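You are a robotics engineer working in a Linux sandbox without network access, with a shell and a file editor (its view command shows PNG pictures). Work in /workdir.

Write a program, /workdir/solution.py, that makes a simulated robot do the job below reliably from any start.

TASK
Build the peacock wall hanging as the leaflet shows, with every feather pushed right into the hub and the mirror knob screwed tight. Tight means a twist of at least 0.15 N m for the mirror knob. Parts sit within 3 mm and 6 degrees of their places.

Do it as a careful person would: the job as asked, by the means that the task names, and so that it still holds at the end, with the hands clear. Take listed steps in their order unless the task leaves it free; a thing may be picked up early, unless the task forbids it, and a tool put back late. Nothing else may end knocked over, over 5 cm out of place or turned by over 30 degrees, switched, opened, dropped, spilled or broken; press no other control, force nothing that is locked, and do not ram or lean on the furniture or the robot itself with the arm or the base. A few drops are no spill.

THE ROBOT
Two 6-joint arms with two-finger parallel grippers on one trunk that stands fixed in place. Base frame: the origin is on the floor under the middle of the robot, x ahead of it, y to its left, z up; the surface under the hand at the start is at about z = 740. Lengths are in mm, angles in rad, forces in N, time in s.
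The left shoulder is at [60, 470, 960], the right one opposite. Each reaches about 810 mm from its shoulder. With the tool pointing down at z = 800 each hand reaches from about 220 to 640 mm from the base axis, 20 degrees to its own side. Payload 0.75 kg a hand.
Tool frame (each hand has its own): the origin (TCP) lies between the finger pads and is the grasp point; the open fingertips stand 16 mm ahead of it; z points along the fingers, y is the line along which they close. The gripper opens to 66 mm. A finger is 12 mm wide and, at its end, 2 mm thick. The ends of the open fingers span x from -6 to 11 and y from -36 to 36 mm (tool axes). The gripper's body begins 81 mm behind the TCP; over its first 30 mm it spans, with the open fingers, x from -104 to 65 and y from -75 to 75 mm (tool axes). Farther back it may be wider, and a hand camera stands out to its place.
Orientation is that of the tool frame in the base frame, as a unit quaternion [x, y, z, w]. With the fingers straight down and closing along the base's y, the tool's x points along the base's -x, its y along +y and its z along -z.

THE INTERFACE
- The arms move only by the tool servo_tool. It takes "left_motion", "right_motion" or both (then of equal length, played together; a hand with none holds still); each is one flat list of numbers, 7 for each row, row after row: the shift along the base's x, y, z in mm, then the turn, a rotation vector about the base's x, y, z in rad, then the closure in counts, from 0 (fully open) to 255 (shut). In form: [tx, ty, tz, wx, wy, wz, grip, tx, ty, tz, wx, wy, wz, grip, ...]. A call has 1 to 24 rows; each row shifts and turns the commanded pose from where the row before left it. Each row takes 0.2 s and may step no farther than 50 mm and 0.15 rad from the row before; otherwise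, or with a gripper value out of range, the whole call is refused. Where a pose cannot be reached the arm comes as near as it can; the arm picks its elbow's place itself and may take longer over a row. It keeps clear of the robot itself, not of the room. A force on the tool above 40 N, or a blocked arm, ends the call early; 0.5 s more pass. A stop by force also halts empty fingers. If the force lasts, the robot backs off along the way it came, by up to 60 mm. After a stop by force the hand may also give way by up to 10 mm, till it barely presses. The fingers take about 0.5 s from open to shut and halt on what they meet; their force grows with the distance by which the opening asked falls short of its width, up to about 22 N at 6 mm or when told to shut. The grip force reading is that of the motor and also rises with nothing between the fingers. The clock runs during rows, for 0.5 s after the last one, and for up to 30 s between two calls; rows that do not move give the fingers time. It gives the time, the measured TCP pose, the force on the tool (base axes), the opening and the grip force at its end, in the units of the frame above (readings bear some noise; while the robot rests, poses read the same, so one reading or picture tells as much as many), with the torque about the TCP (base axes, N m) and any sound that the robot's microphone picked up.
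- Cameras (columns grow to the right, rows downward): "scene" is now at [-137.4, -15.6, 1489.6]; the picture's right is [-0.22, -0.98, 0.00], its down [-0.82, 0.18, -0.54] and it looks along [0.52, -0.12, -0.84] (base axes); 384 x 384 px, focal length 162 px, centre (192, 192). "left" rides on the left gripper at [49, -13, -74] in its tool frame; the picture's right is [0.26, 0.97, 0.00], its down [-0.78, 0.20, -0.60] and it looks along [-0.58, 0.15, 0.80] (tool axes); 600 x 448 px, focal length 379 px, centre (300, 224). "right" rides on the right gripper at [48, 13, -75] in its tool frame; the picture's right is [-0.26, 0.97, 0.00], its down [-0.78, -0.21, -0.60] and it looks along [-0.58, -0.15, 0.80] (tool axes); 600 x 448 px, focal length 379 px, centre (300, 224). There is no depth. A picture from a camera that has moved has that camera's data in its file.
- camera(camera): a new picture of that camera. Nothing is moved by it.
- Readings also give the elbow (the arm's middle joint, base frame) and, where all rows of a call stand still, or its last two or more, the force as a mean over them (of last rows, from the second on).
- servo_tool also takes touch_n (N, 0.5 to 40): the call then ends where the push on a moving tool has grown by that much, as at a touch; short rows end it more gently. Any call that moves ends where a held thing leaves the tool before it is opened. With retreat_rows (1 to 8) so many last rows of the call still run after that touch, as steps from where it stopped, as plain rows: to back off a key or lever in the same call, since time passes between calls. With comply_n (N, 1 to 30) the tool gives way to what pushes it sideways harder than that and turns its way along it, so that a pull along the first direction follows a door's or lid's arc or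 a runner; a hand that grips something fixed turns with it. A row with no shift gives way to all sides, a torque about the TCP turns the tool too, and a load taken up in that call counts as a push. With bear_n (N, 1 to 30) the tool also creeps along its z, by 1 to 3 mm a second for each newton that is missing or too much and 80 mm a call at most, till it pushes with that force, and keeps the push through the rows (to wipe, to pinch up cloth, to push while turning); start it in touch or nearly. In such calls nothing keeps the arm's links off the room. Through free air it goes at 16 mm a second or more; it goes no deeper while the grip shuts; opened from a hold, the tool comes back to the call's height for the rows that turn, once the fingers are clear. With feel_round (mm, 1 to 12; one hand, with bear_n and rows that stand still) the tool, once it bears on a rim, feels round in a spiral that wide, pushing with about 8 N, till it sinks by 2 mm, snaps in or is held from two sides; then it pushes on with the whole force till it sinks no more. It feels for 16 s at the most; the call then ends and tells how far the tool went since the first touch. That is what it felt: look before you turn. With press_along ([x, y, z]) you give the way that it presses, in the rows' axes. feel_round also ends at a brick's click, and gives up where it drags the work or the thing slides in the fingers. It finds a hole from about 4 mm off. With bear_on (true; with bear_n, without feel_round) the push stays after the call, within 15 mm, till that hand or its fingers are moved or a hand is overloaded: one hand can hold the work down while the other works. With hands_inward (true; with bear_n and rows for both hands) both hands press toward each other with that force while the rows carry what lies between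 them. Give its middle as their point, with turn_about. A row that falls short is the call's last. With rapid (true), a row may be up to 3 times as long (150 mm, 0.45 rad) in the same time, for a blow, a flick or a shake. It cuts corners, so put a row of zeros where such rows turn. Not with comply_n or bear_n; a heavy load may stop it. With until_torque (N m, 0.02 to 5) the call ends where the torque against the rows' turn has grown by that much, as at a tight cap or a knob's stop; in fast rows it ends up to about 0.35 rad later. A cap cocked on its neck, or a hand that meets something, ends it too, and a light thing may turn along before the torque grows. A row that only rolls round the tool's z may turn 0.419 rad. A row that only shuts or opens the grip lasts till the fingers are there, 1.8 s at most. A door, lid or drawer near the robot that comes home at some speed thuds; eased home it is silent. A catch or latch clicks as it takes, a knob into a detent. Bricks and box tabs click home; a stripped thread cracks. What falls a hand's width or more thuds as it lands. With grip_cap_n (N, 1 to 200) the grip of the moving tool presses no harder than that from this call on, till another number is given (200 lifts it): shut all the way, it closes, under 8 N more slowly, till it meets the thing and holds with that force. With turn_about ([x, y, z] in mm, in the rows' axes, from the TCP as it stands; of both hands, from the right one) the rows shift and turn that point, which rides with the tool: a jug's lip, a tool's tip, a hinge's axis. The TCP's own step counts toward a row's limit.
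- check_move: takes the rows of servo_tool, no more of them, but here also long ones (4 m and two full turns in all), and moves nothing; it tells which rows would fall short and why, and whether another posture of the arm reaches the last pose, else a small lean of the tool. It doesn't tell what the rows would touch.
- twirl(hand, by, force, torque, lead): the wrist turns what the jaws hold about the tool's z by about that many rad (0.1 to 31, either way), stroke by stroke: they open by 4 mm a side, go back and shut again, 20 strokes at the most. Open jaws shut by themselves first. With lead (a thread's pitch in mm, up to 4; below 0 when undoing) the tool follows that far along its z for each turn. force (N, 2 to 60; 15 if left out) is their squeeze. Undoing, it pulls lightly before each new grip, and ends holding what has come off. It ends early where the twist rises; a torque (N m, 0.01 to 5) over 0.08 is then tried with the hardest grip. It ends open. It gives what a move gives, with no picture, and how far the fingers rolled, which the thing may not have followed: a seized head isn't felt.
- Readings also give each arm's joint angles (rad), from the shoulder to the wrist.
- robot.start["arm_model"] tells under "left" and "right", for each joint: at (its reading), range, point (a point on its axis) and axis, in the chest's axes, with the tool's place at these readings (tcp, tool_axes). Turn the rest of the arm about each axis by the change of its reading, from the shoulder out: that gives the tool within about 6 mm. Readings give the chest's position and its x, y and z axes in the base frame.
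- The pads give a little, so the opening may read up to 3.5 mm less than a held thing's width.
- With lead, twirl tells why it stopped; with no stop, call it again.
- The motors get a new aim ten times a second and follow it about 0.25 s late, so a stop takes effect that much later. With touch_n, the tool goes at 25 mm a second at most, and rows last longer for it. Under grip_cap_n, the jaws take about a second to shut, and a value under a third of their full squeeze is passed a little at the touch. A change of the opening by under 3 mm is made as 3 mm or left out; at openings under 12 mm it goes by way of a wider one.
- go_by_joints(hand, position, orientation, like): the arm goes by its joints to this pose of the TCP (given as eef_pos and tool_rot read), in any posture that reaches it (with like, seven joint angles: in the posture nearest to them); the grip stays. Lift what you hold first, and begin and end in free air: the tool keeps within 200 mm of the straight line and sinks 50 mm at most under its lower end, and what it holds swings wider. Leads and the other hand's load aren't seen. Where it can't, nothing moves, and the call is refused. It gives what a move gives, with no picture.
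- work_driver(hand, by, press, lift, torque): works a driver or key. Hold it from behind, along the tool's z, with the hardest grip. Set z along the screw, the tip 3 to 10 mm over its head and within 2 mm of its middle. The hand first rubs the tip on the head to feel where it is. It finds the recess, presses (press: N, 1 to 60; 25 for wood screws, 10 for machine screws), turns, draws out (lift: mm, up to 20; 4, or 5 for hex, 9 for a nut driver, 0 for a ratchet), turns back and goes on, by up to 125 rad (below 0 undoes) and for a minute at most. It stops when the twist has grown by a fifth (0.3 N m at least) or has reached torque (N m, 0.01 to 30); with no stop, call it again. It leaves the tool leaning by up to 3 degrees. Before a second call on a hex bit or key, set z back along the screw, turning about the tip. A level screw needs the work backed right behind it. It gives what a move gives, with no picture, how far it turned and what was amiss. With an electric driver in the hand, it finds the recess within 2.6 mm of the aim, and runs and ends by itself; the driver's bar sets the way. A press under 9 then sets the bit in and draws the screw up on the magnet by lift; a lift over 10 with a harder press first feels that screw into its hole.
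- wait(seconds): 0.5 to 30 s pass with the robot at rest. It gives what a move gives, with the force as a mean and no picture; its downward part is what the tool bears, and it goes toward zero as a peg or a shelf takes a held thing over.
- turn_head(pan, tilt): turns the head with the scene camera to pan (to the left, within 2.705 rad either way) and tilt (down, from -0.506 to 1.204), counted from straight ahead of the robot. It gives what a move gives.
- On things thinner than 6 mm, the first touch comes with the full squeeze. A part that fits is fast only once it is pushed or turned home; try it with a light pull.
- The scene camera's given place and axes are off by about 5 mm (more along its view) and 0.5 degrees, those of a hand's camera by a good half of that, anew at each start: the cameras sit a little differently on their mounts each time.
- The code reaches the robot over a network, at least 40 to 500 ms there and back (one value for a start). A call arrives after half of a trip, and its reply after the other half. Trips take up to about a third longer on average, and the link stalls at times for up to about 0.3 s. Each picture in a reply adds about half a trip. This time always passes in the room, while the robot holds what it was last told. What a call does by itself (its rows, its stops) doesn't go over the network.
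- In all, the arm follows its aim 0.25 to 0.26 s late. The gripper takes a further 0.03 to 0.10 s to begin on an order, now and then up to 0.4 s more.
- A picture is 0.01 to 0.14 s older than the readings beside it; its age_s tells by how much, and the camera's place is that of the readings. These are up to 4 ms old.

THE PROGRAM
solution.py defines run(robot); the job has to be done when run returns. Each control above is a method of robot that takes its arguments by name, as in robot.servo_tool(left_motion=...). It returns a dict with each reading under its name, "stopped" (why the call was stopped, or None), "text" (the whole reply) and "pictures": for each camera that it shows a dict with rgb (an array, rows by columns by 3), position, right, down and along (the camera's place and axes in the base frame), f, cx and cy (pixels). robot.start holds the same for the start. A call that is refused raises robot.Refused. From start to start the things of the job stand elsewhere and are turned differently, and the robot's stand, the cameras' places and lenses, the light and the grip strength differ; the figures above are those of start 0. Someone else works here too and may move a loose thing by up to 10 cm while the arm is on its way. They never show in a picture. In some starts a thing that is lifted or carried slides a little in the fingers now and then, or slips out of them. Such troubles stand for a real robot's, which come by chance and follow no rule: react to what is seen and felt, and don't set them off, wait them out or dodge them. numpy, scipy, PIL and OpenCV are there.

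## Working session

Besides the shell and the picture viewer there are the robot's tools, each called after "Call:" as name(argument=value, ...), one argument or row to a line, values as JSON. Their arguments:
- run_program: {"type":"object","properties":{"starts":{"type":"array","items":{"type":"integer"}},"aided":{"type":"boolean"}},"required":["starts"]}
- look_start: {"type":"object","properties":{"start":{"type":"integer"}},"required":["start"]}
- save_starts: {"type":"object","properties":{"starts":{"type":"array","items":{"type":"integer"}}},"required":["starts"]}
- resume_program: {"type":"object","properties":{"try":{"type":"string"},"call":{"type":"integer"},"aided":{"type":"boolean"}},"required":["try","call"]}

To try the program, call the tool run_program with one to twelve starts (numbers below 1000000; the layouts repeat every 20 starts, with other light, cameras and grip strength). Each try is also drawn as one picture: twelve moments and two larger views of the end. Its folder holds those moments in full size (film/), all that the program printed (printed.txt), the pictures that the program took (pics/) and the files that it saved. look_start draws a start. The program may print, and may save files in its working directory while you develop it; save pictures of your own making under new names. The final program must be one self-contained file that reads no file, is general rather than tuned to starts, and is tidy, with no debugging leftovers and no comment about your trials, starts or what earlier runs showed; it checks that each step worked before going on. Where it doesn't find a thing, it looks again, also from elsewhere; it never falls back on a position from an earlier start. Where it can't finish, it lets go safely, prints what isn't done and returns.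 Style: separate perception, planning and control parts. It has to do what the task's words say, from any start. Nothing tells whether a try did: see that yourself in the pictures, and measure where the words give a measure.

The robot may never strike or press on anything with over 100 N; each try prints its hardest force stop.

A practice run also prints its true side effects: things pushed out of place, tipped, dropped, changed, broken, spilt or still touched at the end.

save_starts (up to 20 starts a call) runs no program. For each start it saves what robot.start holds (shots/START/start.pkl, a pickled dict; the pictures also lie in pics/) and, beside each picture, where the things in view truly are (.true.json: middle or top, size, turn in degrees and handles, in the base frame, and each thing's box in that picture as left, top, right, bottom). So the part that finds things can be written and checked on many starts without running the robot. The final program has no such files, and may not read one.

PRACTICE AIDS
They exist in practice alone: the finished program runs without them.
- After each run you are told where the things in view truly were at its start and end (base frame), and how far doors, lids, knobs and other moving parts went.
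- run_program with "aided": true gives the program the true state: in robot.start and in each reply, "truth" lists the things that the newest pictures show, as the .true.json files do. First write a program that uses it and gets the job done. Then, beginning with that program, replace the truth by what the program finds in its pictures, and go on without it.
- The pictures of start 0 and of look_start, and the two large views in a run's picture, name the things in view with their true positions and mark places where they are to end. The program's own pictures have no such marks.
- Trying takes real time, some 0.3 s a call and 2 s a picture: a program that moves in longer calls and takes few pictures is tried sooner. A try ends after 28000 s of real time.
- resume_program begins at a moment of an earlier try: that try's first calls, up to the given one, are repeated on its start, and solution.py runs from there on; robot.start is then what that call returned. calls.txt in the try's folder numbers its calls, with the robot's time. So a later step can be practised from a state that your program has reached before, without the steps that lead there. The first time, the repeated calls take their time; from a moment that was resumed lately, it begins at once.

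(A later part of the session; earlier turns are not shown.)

```bash
cd /workdir; cat src/50_control.py
```

```text
# ======================================================================================
# Control
# ======================================================================================

class Setback(Exception):
    """A step has not worked out; the job then looks again and plans anew."""


class Arm:
    """One arm. Its soft joints sag and stick, so every aim leads the wanted angles by that much."""
    STIFFNESS = np.array([80.0, 100.0, 120.0, 30.0, 30.0, 17.0]) * 1000

    def __init__(self, robot, side):
        self.robot, self.side, self.linkage = robot, side, Linkage(robot.start, side)
        self.offsets, self.asked, self.other = np.zeros(6), 66, None
        self.note(robot.start)
        self.way, self.trim = np.zeros(6), np.zeros(6)
        self.drift()

    def note(self, reply):
        self.reply = reply
        self.opening = reply[self.side + "_gripper_width"]
        read = pose(reply[self.side + "_eef_pos"], Rotation.from_quat(reply[self.side + "_tool_rot"]).as_matrix())
        self.joints, solved = joints_of(reply[self.side + "_joint angles"]), self.linkage.solve(read)
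        if solved is not None and np.abs(solved - self.joints).max() < 0.02:
            self.joints = (self.joints + solved) / 2

    def call(self, control, **arguments):
        try:
            self.note(control(**arguments))
        except self.robot.Refused as refusal:
            self.drift()
            raise Setback(f"a move was refused: {refusal}") from refusal

    def drift(self):
        """After a move of either arm has ended early, the robot aims at about where this one stands."""
        self.aim, self.command, self.adrift = self.joints, self.linkage.forward(self.joints), True

    @property
    def tool(self):
        """Where the tool truly is."""
        return self.linkage.forward(self.joints + self.offsets)

    @property
    def twist(self):
        """The torque in N m with which the tool is turned clockwise, as seen from above."""
        return self.reply[self.side + "_wrist_torque"][2]

    def reaches(self, tool, margin=0.006):
        joints = self.linkage.solve(tool)
        return joints is not None and self.linkage.slack(joints - self.offsets) > margin

    def joints_for(self, tool):
        if not self.reaches(tool, 0.0):
            raise Setback("a pose is out of reach")
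        return self.linkage.solve(tool) - self.offsets

    def lead(self, joints, way):
        """How far an aim has to lie beyond the joints for them to go on moving that way."""
        reach = norm((self.linkage.chain(joints)[1][3] - self.linkage.shoulder)[:2]) / 100
        sag = np.array([0, 2.8 - 4.9 * reach, -4.4 - 1.15 * reach, 0, 0, 0])
        play = np.array([4.0, 1.4 + 2.5 * reach, 7.5, 2.7, 2.0, 4.0])
        return (sag + way * play) / 1000

    def strain(self, joints, force):
        """How far an aim has to lie beyond the joints for the tool to bear with a force."""
        return 0 if force is None else self.linkage.jacobian(joints + self.offsets)[:3].T @ force / self.STIFFNESS

    def anchor(self):
        """Makes sure of where the robot is aiming, after something else than rows has moved it."""
        aim = self.joints + self.lead(self.joints, 0)
        tool = self.linkage.forward(aim)
        self.call(self.robot.go_by_joints, hand=self.side, position=tool[:3, 3].tolist(),
                  orientation=Rotation.from_matrix(tool[:3, :3]).as_quat().tolist(), like=np.insert(aim, 2, 0).tolist())
        self.aim, self.command, self.way, self.adrift = aim, tool, np.zeros(6), False

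    def rows_to(self, aim):
        """The rows from the present aim to a new one, in the steps that the robot resolves."""
        for count in range(1, 200):
            tools = [self.linkage.forward(joints) for joints in np.linspace(self.aim, aim, count + 1)]
            steps = [step_between(a, b) for a, b in zip(tools, tools[1:])]
            if all(norm(step[:3]) < 48 and norm(step[3:]) < 0.145 for step in steps) and (
                    np.abs(aim - self.aim).max() < 0.3 * count):
                break
        self.aim, rows = aim, []
        for tool in tools[1:]:
            step = step_between(self.command, tool)
            step = np.r_[step[:3].round(1), step[3:].round(4)]
            self.command = stepped(self.command, step)
            rows.append([*step, round(255 * (1 - self.asked / 66))])
        return rows

    def send(self, aims):
        rows = [row for aim in aims for row in self.rows_to(aim)]
        for first in range(0, len(rows), 24):
            self.call(self.robot.servo_tool, **{self.side + "_motion": np.ravel(rows[first:first + 24]).tolist()})
            if self.reply["stopped"] or "out of reach" in self.reply["text"]:
                log("STOP", self.reply["text"].split("\n")[-1])  # DBG
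                self.other.note(self.reply)
                self.other.drift()
                self.drift()
                raise Setback(self.reply["stopped"] or "the arm fell short")

    def follow(self, path, force=None, learn=False):
        """Runs through joint angles; with a force, the tool bears that way while it does."""
        aims, last = [], self.joints
        for joints in path:
            self.way = np.where(np.abs(joints - last) > 0.0004, np.sign(joints - last), self.way)
            aims.append(joints + self.lead(joints, self.way) + self.trim + self.strain(joints, force))
            last = joints
        self.send(aims + aims[-1:])
        if learn:
            self.trim += 0.25 * np.clip(path[-1] - self.joints, -0.006, 0.006)

    def glide(self, *tools, speed=10.0, **options):
        """Straight moves of the tool from pose to pose, by speed mm a row."""
        path = []
        for start, end in zip((self.tool, *tools), tools):
            step = step_between(start, end)
            count = int(np.ceil(max(norm(step[:3]), 200 * norm(step[3:]), 0.1) / speed))
            path += [self.joints_for(stepped(start, step * (i + 1) / count)) for i in range(count)]
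        if np.abs(np.diff([self.joints, *path], axis=0)).max() > 0.5:
            raise Setback("the wrist would have to swing round")
        self.follow(path, **options)

    def roll(self, by):
        """Turns the tool about its own axis, while all other joints keep still."""
        self.send([self.aim + np.r_[np.zeros(5), self.linkage.sense * by]] * 2)

    def rest(self, force=None):
        """Takes all strain off the joints but that of a force; a stop has done so already."""
        self.way = np.zeros(6)
        if not self.adrift:
            self.send([self.joints + self.lead(self.joints, 0) + self.trim + self.strain(self.joints, force)])

    def set_opening(self, opening):
        """The fingers go to this opening during the next move."""
        self.asked = np.clip(opening, 0, 66)

    def grip(self, opening):
        self.set_opening(opening)
        self.send([self.aim] * 4)


class Hand:
    """What one arm does with things. load is the part that it holds, at the pose held in the tool frame."""
    TIP_DIP = 0.045
    SQUEEZE = 6.5
    HOLDING_FORCE = 3.5
    THREADING_FORCE = 1.5
    NUDGING_FORCE = 1.5
    DRAG_LAG = 7.0
    LEAST_TWIST = 0.15
    MOST_TWIST = 0.3
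    TWIST_MARGIN = 0.12
    KNOB_OPENING = 43

    def __init__(self, arm, bench, planner):
        self.arm, self.bench, self.planner, self.vision = arm, bench, planner, bench.vision
        self.load = self.held = self.grasp = None
        self.engaged = self.parked = self.snug = False
        self.twists, self.peaks = [], []

    def within_reach(self, tool):
        nearer = self.planner.drawn_in(self.arm, tool)
        if nearer is None:
            raise Setback("a pose is out of reach")
        return nearer

    def rise(self, height=TRAVEL_Z):
        """Straight up, and inward where the arm is too short for that."""
        arm, tool = self.arm, self.arm.tool
        if tool[2, 3] < height - 5:
            stops = [self.planner.drawn_in(arm, raised(tool, by)) for by in np.linspace(0, height - tool[2, 3], 4)[1:]]
            if stops[0] is not None:
                arm.glide(*[stop for stop in stops if stop is not None], speed=12)
        if arm.adrift:
            arm.anchor()

    def run_along(self, path):
        if path is None:
            raise Setback("there is no way to a pose")
        if path:
            before = [self.arm.joints, *path][-2]
            run_in = (path[-1] - before) * min(0.5, 0.06 / np.abs(path[-1] - before).max())
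            self.parked = False
            self.arm.follow([*path[:-1], path[-1] - run_in, path[-1]])

    def travel(self, tool):
        self.rise()
        self.run_along(self.planner.route(self.arm, tool, hand_points(66)))

    def lift(self):
        """A feather whose stem is in the hub or under the body is drawn out first."""
        place = self.whereabouts()
        if "feather" in self.load.shape.name and place[2, 3] < 6 and place[:2, 0] @ place[:2, 3] > 0:
            if by := way_out(self.bench.board.shape, place, 5):
                self.arm.glide(self.tool_for(place @ flat(by, 0)), speed=3)
        self.rise(self.arm.tool[2, 3] + 26)
        if not self.load.tumbled:
            self.sight_load()

    def carry(self, tool):
        """Brings the part in the fingers over a pose of the tool."""
        points = np.r_[hand_points(round(self.grasp.width)), apply(self.held, self.load.shape.corners)]
        goal = self.within_reach(raised(tool, max(20, TRAVEL_Z - tool[2, 3])))
        self.run_along(self.planner.carrying_route(self.arm, goal, points))

    def park(self):
        if not self.parked:
            self.travel(self.planner.parking(self.arm))
            self.parked = True

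    def look_from(self, tool):
        self.arm.set_opening(66)
        self.travel(tool)
        return self.vision.shoot(self.arm)

    def hover(self, tool):
        """Goes to where the camera has a good look before the tool comes down to a pose."""
        self.travel(self.within_reach(raised(tool, max(LOOK_HEIGHT, TRAVEL_Z - tool[2, 3]))))

    def take(self, move):
        """Comes down from above a thing and shuts the fingers on it."""
        arm, thing, before = self.arm, move.thing, move.tool
        arm.glide(self.within_reach(shifted(raised(before, 40), before[:3, 0] * (8, 8, 0))), learn=True)
        if not thing.tumbled:
            thing.stirred(1.5, 0.02)
            if not self.vision.follow(self.vision.shoot(arm), thing) or norm((move.tool - before)[:3, 3]) > 7:
                raise Setback(f"the {thing.shape.name} is not where it was")
        arm.set_opening(move.opening)
        way = thing.place[:3, :3] @ move.grasp.way
        arm.glide(shifted(move.tool, way * (16 + 10 * thing.tumbled)), speed=6, learn=True)
        arm.glide(move.tool, speed=3)
        log("  down", st(step_between(move.tool, arm.tool)), move.opening)  # DBG
        if arm.tool[2, 3] > move.tool[2, 3] + 3:
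            thing.stirred()
            raise Setback(f"the fingers did not get round the {thing.shape.name}")
        self.grasp = move.grasp
        self.held = inverse(move.grasp.squared) if thing.tumbled else inverse(arm.tool) @ thing.place
        arm.grip(move.grasp.width - self.SQUEEZE)
        thing.stirred()
        log("  grip", arm.opening, move.grasp.width)  # DBG
        if not self.pinches() or arm.opening > move.grasp.width + 1.2 + 4 * thing.tumbled:
            raise Setback(f"the fingers missed the {thing.shape.name}")
        if thing is not self.bench.board:
            self.load = thing
            self.bench.forget(thing)

    def let_go(self, by=10):
        arm = self.arm
        arm.rest()
        arm.grip(arm.opening + by)
        part = self.unload()
        if part and part.tumbled:
            arm.glide(self.within_reach(arm.tool @ pose(-25 * UP)), speed=4)
        self.rise(max(TRAVEL_Z, arm.tool[2, 3] + 40))

    def unload(self):
        """Notes where the part has left the fingers, and returns it."""
        part, self.load, self.engaged = self.load, None, False
        if part:
            self.bench.last_seen[part.shape] = apply(self.arm.tool @ self.held, part.shape.centre)
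        return part

    def pinches(self):
        return self.arm.opening > self.arm.asked + 1.5

    def holds(self):
        return self.load is not None and self.pinches()

    def sight_load(self):
        """Takes a picture and measures how the part sits in the fingers."""
        if not self.holds():
            raise Setback(f"the {self.load.shape.name} has slipped out")
        picture, shape = self.vision.shoot(self.arm), self.load.shape
        self.bench.hide_behind_board(picture)
        fit = self.vision.in_hand(picture, shape, self.held)
        log("    in hand", fit.matched, fit.expected, st(step_between(self.held, self.vision.mounts[self.arm] @ fit.frame)), self.arm.opening)  # DBG
        if fit.convinces(0.35):
            self.held = self.vision.mounts[self.arm] @ fit.frame
        elif self.grasp.final:
            raise Setback(f"the {shape.name} does not show in the fingers")
        picture.solids = self.load.solids(inverse(self.vision.mounts[self.arm]) @ self.held)
        return picture

    def sight(self, touched=False):
        """Measures the part and the board, and returns the part's pose in the board's frame."""
        board = self.bench.board
        board.stirred(*((3.0, 0.04) if touched else (0.7, 0.006)))
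        before = board.place  # DBG
        picture = self.sight_load()
        if not self.vision.follow(picture, board, roam=120) and self.bench.in_view(picture, board) > 60:
            if not self.engaged:
                self.rise(TRAVEL_Z + 60)
            if not self.vision.follow(self.sight_load(), board, roam=140):
                raise Setback("the board does not show")
        place = self.whereabouts()
        log("  sight", desc(inverse(self.aimed.place) @ place), "board moved", st(step_between(before, board.place)), *sounds(self.arm))  # DBG
        return place

    def whereabouts(self):
        """The pose of the part in the fingers, in the board's frame."""
        return inverse(self.bench.board.place) @ self.arm.tool @ self.held

    def tool_for(self, place):
        """The tool's pose that puts the part at a place in the board's frame; it leans if the wrist needs that."""
        tool = self.bench.board.place @ place @ inverse(self.held)
        axis = np.cross(UP, heading(self.arm.linkage.polar(tool[:3, 3])[0]))
        leaning = (turning_about(apply(tool, FINGERTIP), rot(axis * lean * side)) @ tool
                   for lean, side in product((0, 0.02, 0.04, 0.07, 0.11, 0.16), (-1, 1)))
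        return next(filter(self.arm.reaches, leaning), tool)

    def enter(self, seat, gate):
        """Brings the part past the slot's mouth or a pin's top."""
        arm, distance = self.arm, seat.gates[gate]
        if seat.slides:
            ready = seat.before(stand_off(self.bench.board.shape, seat), 8, self.TIP_DIP)
            way = [seat.before(distance + 5, -1, self.TIP_DIP), seat.before(distance - 9, -1, self.TIP_DIP)]
        else:
            ready, way = seat.before(distance + 5.5), [seat.before(distance - 5)]
        bias = np.zeros(3)
        for attempt in range(8 if seat.slides else 5):
            if attempt and seat.slides:
                arm.glide(self.tool_for(way[0]), speed=4)
            arm.glide(self.tool_for(ready), speed=5, learn=not attempt and not gate)
            self.engaged = gate > 0
            self.sight(touched=attempt > 0)
            self.engaged = True
            arm.glide(*(self.tool_for(shifted(place, -bias)) for place in way), speed=2)
            place = self.sight(touched=True)
            aside = seat.aside(place, gate) * (gate == 0)
            if not seat.has_taken(place, gate) and (not seat.slides or seat.miss(place)[0] < distance - 0.7):
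                self.feel_way_in(seat, gate, way[-1], aside)
                place = self.sight(touched=True)
            if seat.has_taken(place, gate):
                return
            bias = np.clip(bias + 0.6 * aside, -4, 4)
            log("RETRY enter", seat.shape.name)  # DBG
        self.engaged = gate > 0
        raise Setback(f"the {seat.shape.name} does not go in")

    def feel_way_in(self, seat, gate, place, aside):
        """Aims at a place past the gate in ever wider circles until the part is in; on one pin already, it swings."""
        for angles in np.arange(16 if seat.slides else 44).reshape(-1, 4) * np.pi / 4:
            places = []
            for angle, radius in zip(angles, (1 + angles / 9) / (1 + gate)):
                turn = turning_about(np.r_[STUD, 0], rot_z(gate * radius * np.sin(angle / 2) / 40))
                places.append(shifted(place @ turn, (heading(angle) - 0.6 * aside / max(norm(aside), 1)) * radius))
            self.arm.glide(*map(self.tool_for, places), speed=6)
            log("    feel %.1f" % radius, desc(inverse(seat.place) @ self.whereabouts()))  # DBG
            if seat.has_taken(self.whereabouts(), gate):
                return

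    def press_home(self, seat):
        arm = self.arm
        inward = -(self.bench.board.place @ seat.place)[:3, :3] @ seat.entry
        if seat.slides:
            arm.glide(self.tool_for(seat.before(4, 0, 0.01)), speed=2)
        for force in (2, 3, 4.5, 6) if seat.slides else (2, 5):
            arm.glide(self.tool_for(seat.before(-1)), speed=1.5, force=inward * force)
            if seat.miss(self.sight(touched=True))[0] < (0.7 if seat.slides else 2.5):
                return
            log("RETRY press", seat.shape.name)  # DBG

    def mount(self, seat):
        """Sets the part in the fingers into its seat and lets go of it."""
        self.aimed = seat  # DBG
        place = self.whereabouts()
        self.engaged = seat.has_taken(place)
        if self.engaged:
            place = self.sight(touched=True)
        else:
            self.lift()
            lined_up = seat.before(stand_off(self.bench.board.shape, seat))
            for _ in range(3):
                self.carry(self.tool_for(lined_up))
                place = self.sight()
                if norm((place - lined_up)[:2, 3]) < 15:
                    break
            if self.planner.seat_effort(self.arm, inverse(self.held), seat, self.bench.board.place, 0.01) == np.inf:
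                raise Setback("the seat is out of reach with this grasp")
        for gate in range(len(seat.gates)):
            if not seat.has_taken(place, gate):
                self.enter(seat, gate)
        if seat is not KNOB_SEAT:
            self.press_home(seat)
        self.let_go()

    def bear_on(self, tool, force):
        """Comes down on something with shut fingers."""
        arm = self.arm
        arm.set_opening(0)
        self.travel(self.within_reach(raised(tool, 70)))
        arm.glide(raised(tool, 10), learn=True)
        arm.glide(raised(tool, -2), speed=2, force=-UP * force)
        log("  holding", desc(tool), st(step_between(tool, arm.tool)), arm.reply[arm.side + "_ft_force"])  # DBG

    def nudge(self, move):
        """Pushes a part along its ground."""
        self.planner.misses.append(apply(move.tool, FINGERTIP))
        self.bear_on(move.tool, self.NUDGING_FORCE)
        move.thing.put(move.place, (10, 10, 1.5, 0.3))
        self.arm.glide(raised(move.tool, -2), speed=3, force=-UP * self.NUDGING_FORCE)
        self.rise()

    def screw(self):
        """Turns the knob down, stroke by stroke, until its twist has clearly passed the least; tells whether it has.

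        A free knob is gripped on the wrist's axis so as not to shake the board, a snug one in the pads' middle.
        """
        self.arm.set_opening(self.KNOB_OPENING)
        self.travel(self.planner.over_knob(self.arm, self.bench.board.place, 20))
        for _ in range(16):
            self.stroke(down=self.grip_knob(FINGERTIP[0] * self.snug) < 2.8)
            self.arm.rest()
            self.arm.grip(self.KNOB_OPENING)
            if sum(max(peak - self.LEAST_TWIST, 0) for peak in self.peaks) > self.TWIST_MARGIN:
                return True
            back = self.planner.over_knob(self.arm, self.bench.board.place, 20)
            self.arm.follow([self.arm.joints_for(tool) for tool in (raised(self.arm.tool, 6), back)])
        return False

    def grip_knob(self, off_axis):
        """Comes down on the knob on the stud and grips it hard; returns its height over home."""
        arm, board = self.arm, self.bench.board
        picture = self.vision.shoot(arm)
        board.stirred()
        before = board.place  # DBG
        if not self.vision.follow(picture, board, roam=100):
            raise Setback("the board does not show")
        place = self.bench.check(picture, KNOB_SEAT)
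        log("  knob", place is not None and desc(inverse(KNOB_SEAT.place) @ place), "board moved", st(step_between(before, board.place)))  # DBG
        if place is None:
            raise Setback("the knob does not show on the stud")
        height, tool = KNOB_SEAT.miss(place)[0], self.planner.over_knob(arm, board.place, 20)
        if norm((tool - arm.tool)[:2, 3]) > 10:
            raise Setback("the board has moved")
        arm.glide(raised(tool, max(height, 2.5) - 20) @ flat(-off_axis, 0), speed=2)
        log("  knob at", apply(inverse(arm.tool) @ board.place, np.r_[STUD, 40]).round(1))  # DBG
        arm.grip(2 * (KNOB_RADIUS - self.SQUEEZE))
        log("  knob at", apply(inverse(arm.tool) @ board.place, np.r_[STUD, 40]).round(1))  # DBG
        if not self.pinches():
            raise Setback("the knob is not on the stud")
        return height

    def stroke(self, down):
        """Turns the knob until it resists; once it is down, notes how far the twist rises over a free knob's."""
        arm, peak, start, opening = self.arm, 0.0, self.arm.tool, self.arm.opening
        step, self.snug = 0.15 if down else 0.6, down
        self.peaks.append(0.0)
        arm.rest(-UP * self.THREADING_FORCE)
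        for _ in range(round(2 * STROKE / step)):
            arm.roll(step)
            self.twists.append(arm.twist)
            rise = arm.twist - np.median(self.twists)
            peak = max(peak, rise)
            self.peaks[-1] = peak * down
            log("    roll %.2f twist %.2f" % ((_ + 1) * step, arm.twist), arm.reply[arm.side + "_ft_force"], arm.opening, st(step_between(start, arm.tool)), arm.reply[arm.other.side + "_ft_force"], *sounds(arm))  # DBG
            slipping = peak > 0.14 and rise < peak - 0.1 or arm.opening < opening - 2
            if peak > self.MOST_TWIST or slipping or norm((arm.tool - start)[:2, 3]) > 10:
                return
        self.snug = down and peak > 0.12

    def put_down(self, place):
        arm, part = self.arm, self.load
        self.lift()
        tool = place @ self.grasp.release
        self.carry(tool)
        if not part.tumbled:
            self.sight_load()
            levelled = place @ inverse(self.held)
            if not part.shape.round and self.planner.effort(arm, levelled, 0.02) < np.inf:
                tool = levelled
            tool = raised(tool, place[2, 3] + 0.5 - apply(tool @ self.held, part.shape.rim)[:, 2].min())
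        arm.glide(raised(tool, 14), learn=True)
        arm.glide(tool, speed=3)
        lying = arm.tool @ self.held
        log("  release", desc(lying), st(step_between(tool, arm.tool)))  # DBG
        self.let_go(66 if part.tumbled and abs(self.held[1, 2]) < 0.5 else 10)
        if not part.tumbled:
            self.bench.loose.append(part.put(flat(*lying[:2, 3], place[2, 3], yaw_of(lying)), (4, 4, 1.5, 0.1)))

    def drag(self, place):
        """Draws the board along the table; the arm gives under the pull, so it aims a little farther."""
        shift, start = (place - self.bench.board.place)[:3, 3] * (1, 1, 0), self.arm.tool
        try:
            self.arm.glide(self.within_reach(shifted(start, shift + unit(shift) * self.DRAG_LAG)), speed=4)
        finally:
            for thing in self.bench.board_and_riders():
                thing.put(shifted(thing.place, (self.arm.tool - start)[:3, 3] * (1, 1, 0)), (10, 10, 0.5, 0.2))
        self.let_go(14)

    def set_aside(self):
        """Puts the part in the fingers down on the nearest free place."""
        self.grasp = copy(self.grasp)
        self.grasp.final = False
        for place in self.planner.free_places(self.load, self.arm.tool[:3, 3]):
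            if self.planner.room_to_let_go(self.arm, self.load, self.grasp, place):
                return self.put_down(place)

    def recover(self):
        """After a setback, leaves the hand empty and clear of everything."""
        for attempt in range(4):
            try:
                if self.holds() and not self.engaged and attempt < 2:
                    self.set_aside()
                if self.pinches():
                    self.let_go()
                self.unload()
                return self.rise()
            except Exception as setback:
                if not isinstance(setback, Setback): log("PRINT CRASH", _trace())  # DBG
                print("Setback:", setback)
```

```bash
cd /workdir; cat src/60_job.py
```

```text
# ======================================================================================
# The job
# ======================================================================================

class Job:
    ATTEMPTS = 6
    TOLERANCE = 2.0
    SIDES = (0.0, 1.3, -1.3)

    def __init__(self, robot):
        self.robot = robot
        arms = [Arm(robot, side) for side in ("left", "right")]
        arms[0].other, arms[1].other = arms[::-1]
        self.vision = Vision(robot, arms)
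        self.bench = Bench(self.vision)
        self.planner = Planner(self.bench, arms)
        self.hands = {arm: Hand(arm, self.bench, self.planner) for arm in arms}
        self.active, self.tight = None, False
        self.drags, self.searches = 8, 0
        self.refits, self.fumbles, self.unfound = Counter(), Counter(), Counter()

    def use(self, arm):
        """The hand of an arm, with the other one out of its way."""
        self.hands[arm.other].park()
        self.active = self.hands[arm]
        return self.active

    def look_at(self, point, height, turn=0.0, arms=None, slantwise=False):
        """A picture of a point on the table, or None if no hand can get one."""
        for arm in arms or self.planner.nearest_arms(point):
            tool = self.planner.viewpoint(arm, point, height, turn, slantwise)
            if tool is not None:
                return self.use(arm).look_from(tool)
        return None

    def overview(self):
        """A picture of the whole table, with the hands out of the way."""
        for hand in self.hands.values():
            hand.park()
        return Picture(self.robot.camera(camera="scene")["pictures"]["scene"])

    def survey(self):
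        for arm, hand in self.hands.items():
            hand.rise()
            self.vision.shoot(arm)
            hand.park()
        for pan, tilt in ((0, 0.91), (0, 0.75), (0.25, 1.0), (-0.25, 1.0)):
            self.robot.turn_head(pan=pan, tilt=tilt)
            if self.bench.survey(self.overview()):
                return
        raise Setback("the board, the trays and the leaflet do not all show")

    def find_board(self, arm=None, turn=0.0):
        """A picture of the board, whose place is then known."""
        board = self.bench.board
        for height, more in ((150, 0), (230, 0), (230, 1), (300, -1)):
            picture = self.look_at(board.place[:3, 3], height, turn + more, arm and [arm])
            if picture and self.vision.follow(picture, board, roam=140):
                return picture
        raise Setback("the board does not show")

    def calibrate(self, arm):
        """Views of the board from three sides tell how far the joints' readings are off."""
        for turn in self.SIDES:
            self.find_board(arm, turn)
            log("cal", arm.side, arm.offsets * 1e3, desc(self.bench.board.place))  # DBG

    def open_seats(self, seats=SEATS):
        return [seat for seat in seats if seat not in self.bench.filled]

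    def missing(self):
        """How many parts of each shape the open seats need beyond those that are known."""
        return Counter(seat.shape for seat in self.open_seats()) - Counter(part.shape for part in self.bench.loose)

    def scan(self, point, height=210, turn=0.0):
        picture = self.look_at(point, height, turn)
        if picture:
            self.bench.observe(picture, point, 190)
        return picture

    def examine(self, shape, point):
        """Looks at a point slantwise from three sides, for a part that may lie any way up."""
        bench, part = self.bench, None
        for _ in range(3):
            pictures = (self.look_at(point, 95, turn + 0.3 * np.sin(self.searches), slantwise=True)
                        for turn in (0.0, 2.0, -2.0))
            views = [bench.clues(picture, shape) for picture in pictures if picture]
            part = bench.make_out(views, shape, point) if views else None
            if part is None or norm((part.middle - point)[:2]) < 30:
                break
            point = part.middle
        if part:
            bench.loose.append(part if self.fumbles[shape] > 1 else bench.settled(part))

    def search(self):
        """Looks for the missing parts where they were last, and from there outward over the table."""
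        bench = self.bench
        self.searches += 1
        if any(self.fumbles[shape] > 1 for shape in self.missing()):
            bench.resurvey(self.overview())
        tracked = [shape for shape in self.missing() if shape in bench.last_seen and self.fumbles[shape] % 4 < 3]
        for shape in tracked:
            self.examine(shape, bench.last_seen[shape])
        for height, turn in ((210, 0.0), (170, 1.2 * (-1) ** self.searches)):
            points = [np.array(point) for point in product((300, 490, 680), range(-600, 601, 200), [TABLE_Z])]
            while points and self.missing():
                shape = next(iter(self.missing()))
                hint = np.mean([part.middle for part in bench.parts(shape)] or [bench.board.middle], 0)
                points.sort(key=lambda point: norm((point - bench.last_seen.get(shape, hint))[:2]))
                point = points.pop(0)
                picture = self.scan(point, height, turn)
                if picture and shape in self.missing() and (turn or shape in tracked):
                    spots, area = bench.traces([bench.clues(picture, shape)], point, 130, (10,))
                    log("    traces", shape.name, round(area), spots[:1].round())  # DBG
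                    if area > 90:
                        self.examine(shape, np.median(spots, 0))
        self.unfound = self.missing()

    def review(self, seat, picture):
        """Tells whether a picture shows a seat's part; if that is not home, it counts as loose again."""
        bench = self.bench
        place = bench.check(picture, seat)
        if place is None:
            return False
        log("  review", SEATS.index(seat), seat.shape.name, desc(inverse(seat.place) @ place), "error %.1f" % seat.error(place))  # DBG
        allowed = min(self.TOLERANCE + 0.4 * self.refits[seat], 3.0)
        cocked = place[2, 2] < np.cos(9 * DEG)
        bench.mark(seat, seat.has_taken(place) and not cocked if seat is KNOB_SEAT else seat.error(place) < allowed)
        if seat not in bench.filled:
            log("RETRY refit", seat.shape.name)  # DBG
            self.refits[seat] += 1
            place = bench.board.place @ place
            part = Tumbled(seat.shape, place) if cocked else bench.thing(seat.shape.name, place, (2, 2, 1, 0.05))
            bench.loose.append(part)
        return True

    def inspect(self, seats, picture=None):
        """Looks at seats, from other sides if need be; one whose part does not show counts as open."""
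        board, unseen, views = self.bench.board, list(seats), Counter()
        while unseen:
            board.stirred()
            if picture and self.vision.follow(picture, board, roam=100):
                unseen = [seat for seat in unseen if not self.review(seat, picture)]
            if unseen and views[unseen[0]] == len(self.SIDES):
                self.bench.mark(unseen.pop(0), False)
            if unseen:
                spot = apply(board.place @ unseen[0].place, unseen[0].shape.middle)
                picture = self.look_at((spot + board.place[:3, 3]) / 2, 140, self.SIDES[views[unseen[0]]])
                views[unseen[0]] += 1

    def confirm(self, seat):
        self.active.arm.grip(66)
        self.inspect([seat], self.vision.shoot(self.active.arm))

    def plan(self, seats):
        """The board is drawn into reach while it is bare, for feathers shake loose on the way."""
        bench, planner = self.bench, self.planner
        for part in bench.loose:
            if part.tumbled and (move := planner.righting_move(part)):
                return move
        parts = [part for part in bench.loose if not part.tumbled and any(part.shape is seat.shape for seat in seats)]
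        if not parts:
            return None
        move = planner.board_move(SEATS) if self.drags and not bench.filled else None
        self.drags = self.drags - 1 if move else 0
        if move is None and planner.overhang() > 22:
            move = planner.board_move(seats)
        return move or planner.next_move(parts, seats) or planner.board_move(seats, parts)

    def approach(self, move):
        """Looks at a thing from above; returns the move as it is best in the light of that, or None."""
        hand = self.use(move.arm)
        hand.arm.set_opening(66)
        hand.hover(move.tool)
        if move.thing.tumbled:
            return move
        picture, before = self.vision.shoot(hand.arm), move.tool
        if move.thing is self.bench.board:
            move.thing.stirred()
            seen = self.vision.follow(picture, move.thing, roam=140)
            return move if seen and norm((move.tool - before)[:3, 3]) < 10 else None
        self.bench.observe(picture, move.thing.middle, 130)
        if move.thing not in self.bench.loose or norm(step_between(before, move.tool) * (1, 1, 1, 99, 99, 99)) > 15:
            return None
        if move.nudges:
            return move
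        picks = [pick for pick in self.planner.picks(move.thing, [move.grasp]) if pick.arm is move.arm]
        if not picks or picks[0].cost > move.cost + 1:
            return None
        move.opening = picks[0].opening
        return move

    def carry_out(self, move):
        hand = self.active
        if move.nudges:
            return hand.nudge(move)
        hand.take(move)
        if move.thing is self.bench.board:
            hand.drag(move.place)
            hand.arm.grip(66)
            if not self.vision.follow(self.vision.shoot(hand.arm), move.thing, roam=60):
                self.find_board()
            log("  dragged", desc(move.thing.place))  # DBG
        elif move.seat is None:
            hand.put_down(move.place)
        else:
            hand.mount(move.seat)
            self.confirm(move.seat)

    def advance(self, seats):
        """Makes one move toward filling the seats, once every part is accounted for."""
        if self.missing() - self.unfound:
            self.search()
        self.unfound &= self.missing()
        move = self.plan(seats)
        if move is None:
            self.look_again(seats)
            seats = self.open_seats(seats)
            move = self.plan(seats)
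        if seats:
            self.attempt(move)

    def look_again(self, seats):
        """With no move in sight, doubts where the board and the parts for the seats are."""
        self.find_board()
        for part in self.bench.loose:
            if part.tumbled or self.bench.seat_of(part) or any(part.shape is seat.shape for seat in seats):
                self.distrust(part)
        self.search()

    def distrust(self, part):
        """The part will be looked for anew, first at a seat that it is close to."""
        self.fumbles[part.shape] += 1
        self.bench.forget(part)
        self.inspect(self.bench.seats_near(part))

    def attempt(self, move):
        if move is None:
            raise Setback("nothing in reach would help")
        log("MOVE", move.arm.side, move.thing.shape.name, desc(move.thing.place), gd(move.grasp), "cost %.1f" % move.cost, "seat %d" % SEATS.index(move.seat) if move.seat else desc(move.place), "TUMBLED" * move.thing.tumbled)  # DBG
        try:
            if self.approach(move):
                self.carry_out(move)
                self.fumbles[move.thing.shape] = 0
            else:
                self.planner.failures[move.thing, move.arm, move.grasp] += 0.3
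                self.fumbles[move.thing.shape] += move.thing not in self.bench.loose
                log("RETRY approach")  # DBG
        except Setback as setback:
            print("Setback:", setback)
            self.planner.failures[move.thing, move.arm, move.grasp] += 1.5
            self.take_stock(move)

    def take_stock(self, move):
        """After a move has failed, empties the hand and finds out what has become of the thing."""
        at_seat, left_lying = self.active.engaged, move.thing in self.bench.loose
        self.active.recover()
        if at_seat:
            self.confirm(move.seat)
        elif left_lying:
            self.planner.misses += [apply(move.tool, FINGERTIP)] * move.thing.tumbled
            self.distrust(move.thing)

    def fill(self, step):
        """Carries out one step of the leaflet, and puts right what shifts meanwhile."""
        seats = [seat for seat in SEATS if seat in step or seat.slides and SEATS.index(seat) < SEATS.index(step[0])]
        for _ in range(14 + 5 * len(step)):
            if not self.open_seats(seats):
                self.inspect(seats)
            if not self.open_seats(seats):
                return
            self.advance(next(filter(None, map(self.open_seats, LEAFLET_STEPS.values()))))
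        raise Setback("a step of the leaflet does not come to an end")

    def tighten(self):
        """One hand holds the board down while the other one screws the knob tight."""
        self.fill([KNOB_SEAT])
        while (plan := self.planner.knob_plan(self.bench.board.place)) is None:
            self.attempt(self.planner.board_move([KNOB_SEAT]))
        turner, holder = self.hands[plan[0]], self.use(plan[0].other)
        holder.bear_on(plan[1], Hand.HOLDING_FORCE)
        self.active = turner
        self.tight = turner.screw()
        turner.rise(turner.arm.tool[2, 3] + 50)
        holder.park()
        if not self.tight:
            raise Setback("the knob does not get tight")

    def persist(self, action, *arguments):
        """Carries out an action, and begins it again after a setback."""
        for _ in range(self.ATTEMPTS):
            try:
                return action(*arguments)
            except Exception as setback:
                if not isinstance(setback, Setback): log("PRINT CRASH", _trace())  # DBG
                print("Setback:", setback)
                self.empty_hands()
        raise Setback("the same step has failed again and again")

    def empty_hands(self):
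        for hand in sorted(self.hands.values(), key=lambda hand: hand is not self.active):
            hand.recover()

    def prepare(self):
        self.persist(self.survey)
        surveyed = self.bench.board.middle
        for arm in self.hands:
            self.persist(self.calibrate, arm)
        self.bench.realign((surveyed - self.bench.board.middle) * (1, 1, 0))
        for tray, x in product(self.bench.trays[::-1], (-75, 75)):
            self.persist(self.scan, apply(tray.place, (x, 0, 0)))
        self.persist(self.search)

    def build(self):
        for step in LEAFLET_STEPS.values():
            self.persist(self.fill, step)
        self.persist(self.tighten)
        self.persist(self.fill, [KNOB_SEAT])

    def withdraw(self):
        self.empty_hands()
        for hand in self.hands.values():
            try:
                hand.park()
            except Exception as setback:
                print("Setback:", setback)

    def report(self):
        undone = [title for title, seats in LEAFLET_STEPS.items() if self.open_seats(seats)]
        undone += ["tightening the knob"] * (not self.tight)
        print(f"Not done: {', '.join(undone)}." if undone else "The peacock is built, and its knob is tight.")


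def run(robot):
    job = Job(robot)
    try:
        job.prepare()
        job.build()
    except Setback as setback:
        print("Giving up:", setback)
    job.withdraw()
    job.report()
```

```bash
cd /workdir; sed -n 318,380p src/40_planning.py
```

```text
        for spot in sorted(spots, key=lambda spot: norm((spot - near)[:2])):
            level = bench.ground(spot)
            higher = [(prism, frame) for prism, frame in solids if frame[2, 3] + prism.top > level + 3]
            if clearance(spot[None] + UP * level, higher) > 20:
                for yaw in np.arange(0, 360, 360 if shape.round else 30) * DEG:
                    place = flat(*spot[:2], level, yaw) @ pose(-shape.middle * (1, 1, 0))
                    rim = apply(place, shape.rim)
                    if (rim[:, 0].min() > bench.front + margin and clearance(rim, higher) > 12
                            and all(abs(bench.ground(point) - level) < 1 for point in rim[::3])):
                        yield place

    def room_to_let_go(self, arm, part, grasp, place):
        tool, points = place @ grasp.release, hand_points(round(grasp.width) + 12)
        return (self.effort(arm, tool) < np.inf and self.effort(arm, raised(tool, 40), 0.03) < np.inf
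                and clearance(apply(tool, points), self.obstacles(place, [part])) > 6)

    def relay_move(self, part, seats):
        """The best way to put a part down where either arm can take it for one of the seats."""
        board, moves = self.bench.board.place, []
        finals = [(grasp.cost + self.mounting_cost(arm, grasp, seat, board), arm, grasp)
                  for arm, grasp, seat in product(self.arms, GRASPS[part.shape.name], seats)
                  if grasp.final and seat.shape is part.shape and self.fits_at_seat(grasp, seat)]
        finals = sorted((final for final in finals if final[0] < np.inf), key=lambda final: final[0])[:12]
        picks = sorted(self.picks(part, GRASPS[part.shape.name]), key=lambda pick: pick.cost)[:120]
        if not finals or not picks:
            return None
        takers = {picks[0].arm, finals[0][1]}
        near = part.middle if len(takers) == 1 else np.array([self.bench.front, 0, 0])
        for place in self.free_places(part, near):
            then = next((cost + self.effort(arm, place @ grasp.frame) for cost, arm, grasp in finals
                         if self.room_to_let_go(arm, part, grasp, place)), None)
            first = then is not None and next(
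                (pick for pick in picks if self.room_to_let_go(pick.arm, part, pick.grasp, place)), None)
            if first:
                cost = RELAY_COST + first.cost + then + self.effort(first.arm, place @ first.grasp.frame)
                moves.append(Move(cost, first.arm, part, first.grasp, first.opening, place=place))
                if len(moves) > 40 or cost < RELAY_COST + picks[0].cost + finals[0][0] + 0.3:
                    break
        return cheapest(moves)

    def pinches(self, part):
        """The ways in which a tumbled part can be taken: the pinch, the opening and the fingers' room."""
        solids, skin = self.bench.solids([part]), apply(part.place, part.shape.skin[0])
        for (point, across, width), roll, side in product(pinch_sites(part.shape), (0, 10, -10, 22, -22), (1, -1)):
            x, y, z = part.place[:3, :3] @ across * side
            slope = np.arcsin(np.clip(z, -1, 1)) + roll * DEG
            if abs(slope) > 40 * DEG or part.shape.round and roll:
                continue
            line = heading(np.arctan2(y, x)) * np.cos(slope) + UP * np.sin(slope)
            way = unit(UP - line * line[2])
            for pitch in (0, 15, -15, 30, -30, 40, -40, 46, -46):
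                axes = rot(line * pitch * DEG) @ np.c_[np.cross(way, line), line, -way]
                for depth in (3.5, 1.5, -0.5):
                    tool = pose(apply(part.place, point) - way * depth, axes) @ pose(-FINGERTIP)
                    opening, room = self.room_to_pinch(tool, round(width), solids, skin)
                    if room > -1.5:
                        pinch = Pinch(part, tool, (point, across), width, way)
                        pinch.cost += (pitch / 40) ** 2 + (3.5 - depth) / 4 + (max(0.0, 6 - room) / 2.5) ** 2
                        pinch.cost += norm(point - part.shape.centre) / 60 + (width < 10)
                        yield pinch, opening
                        break

    @staticmethod
```

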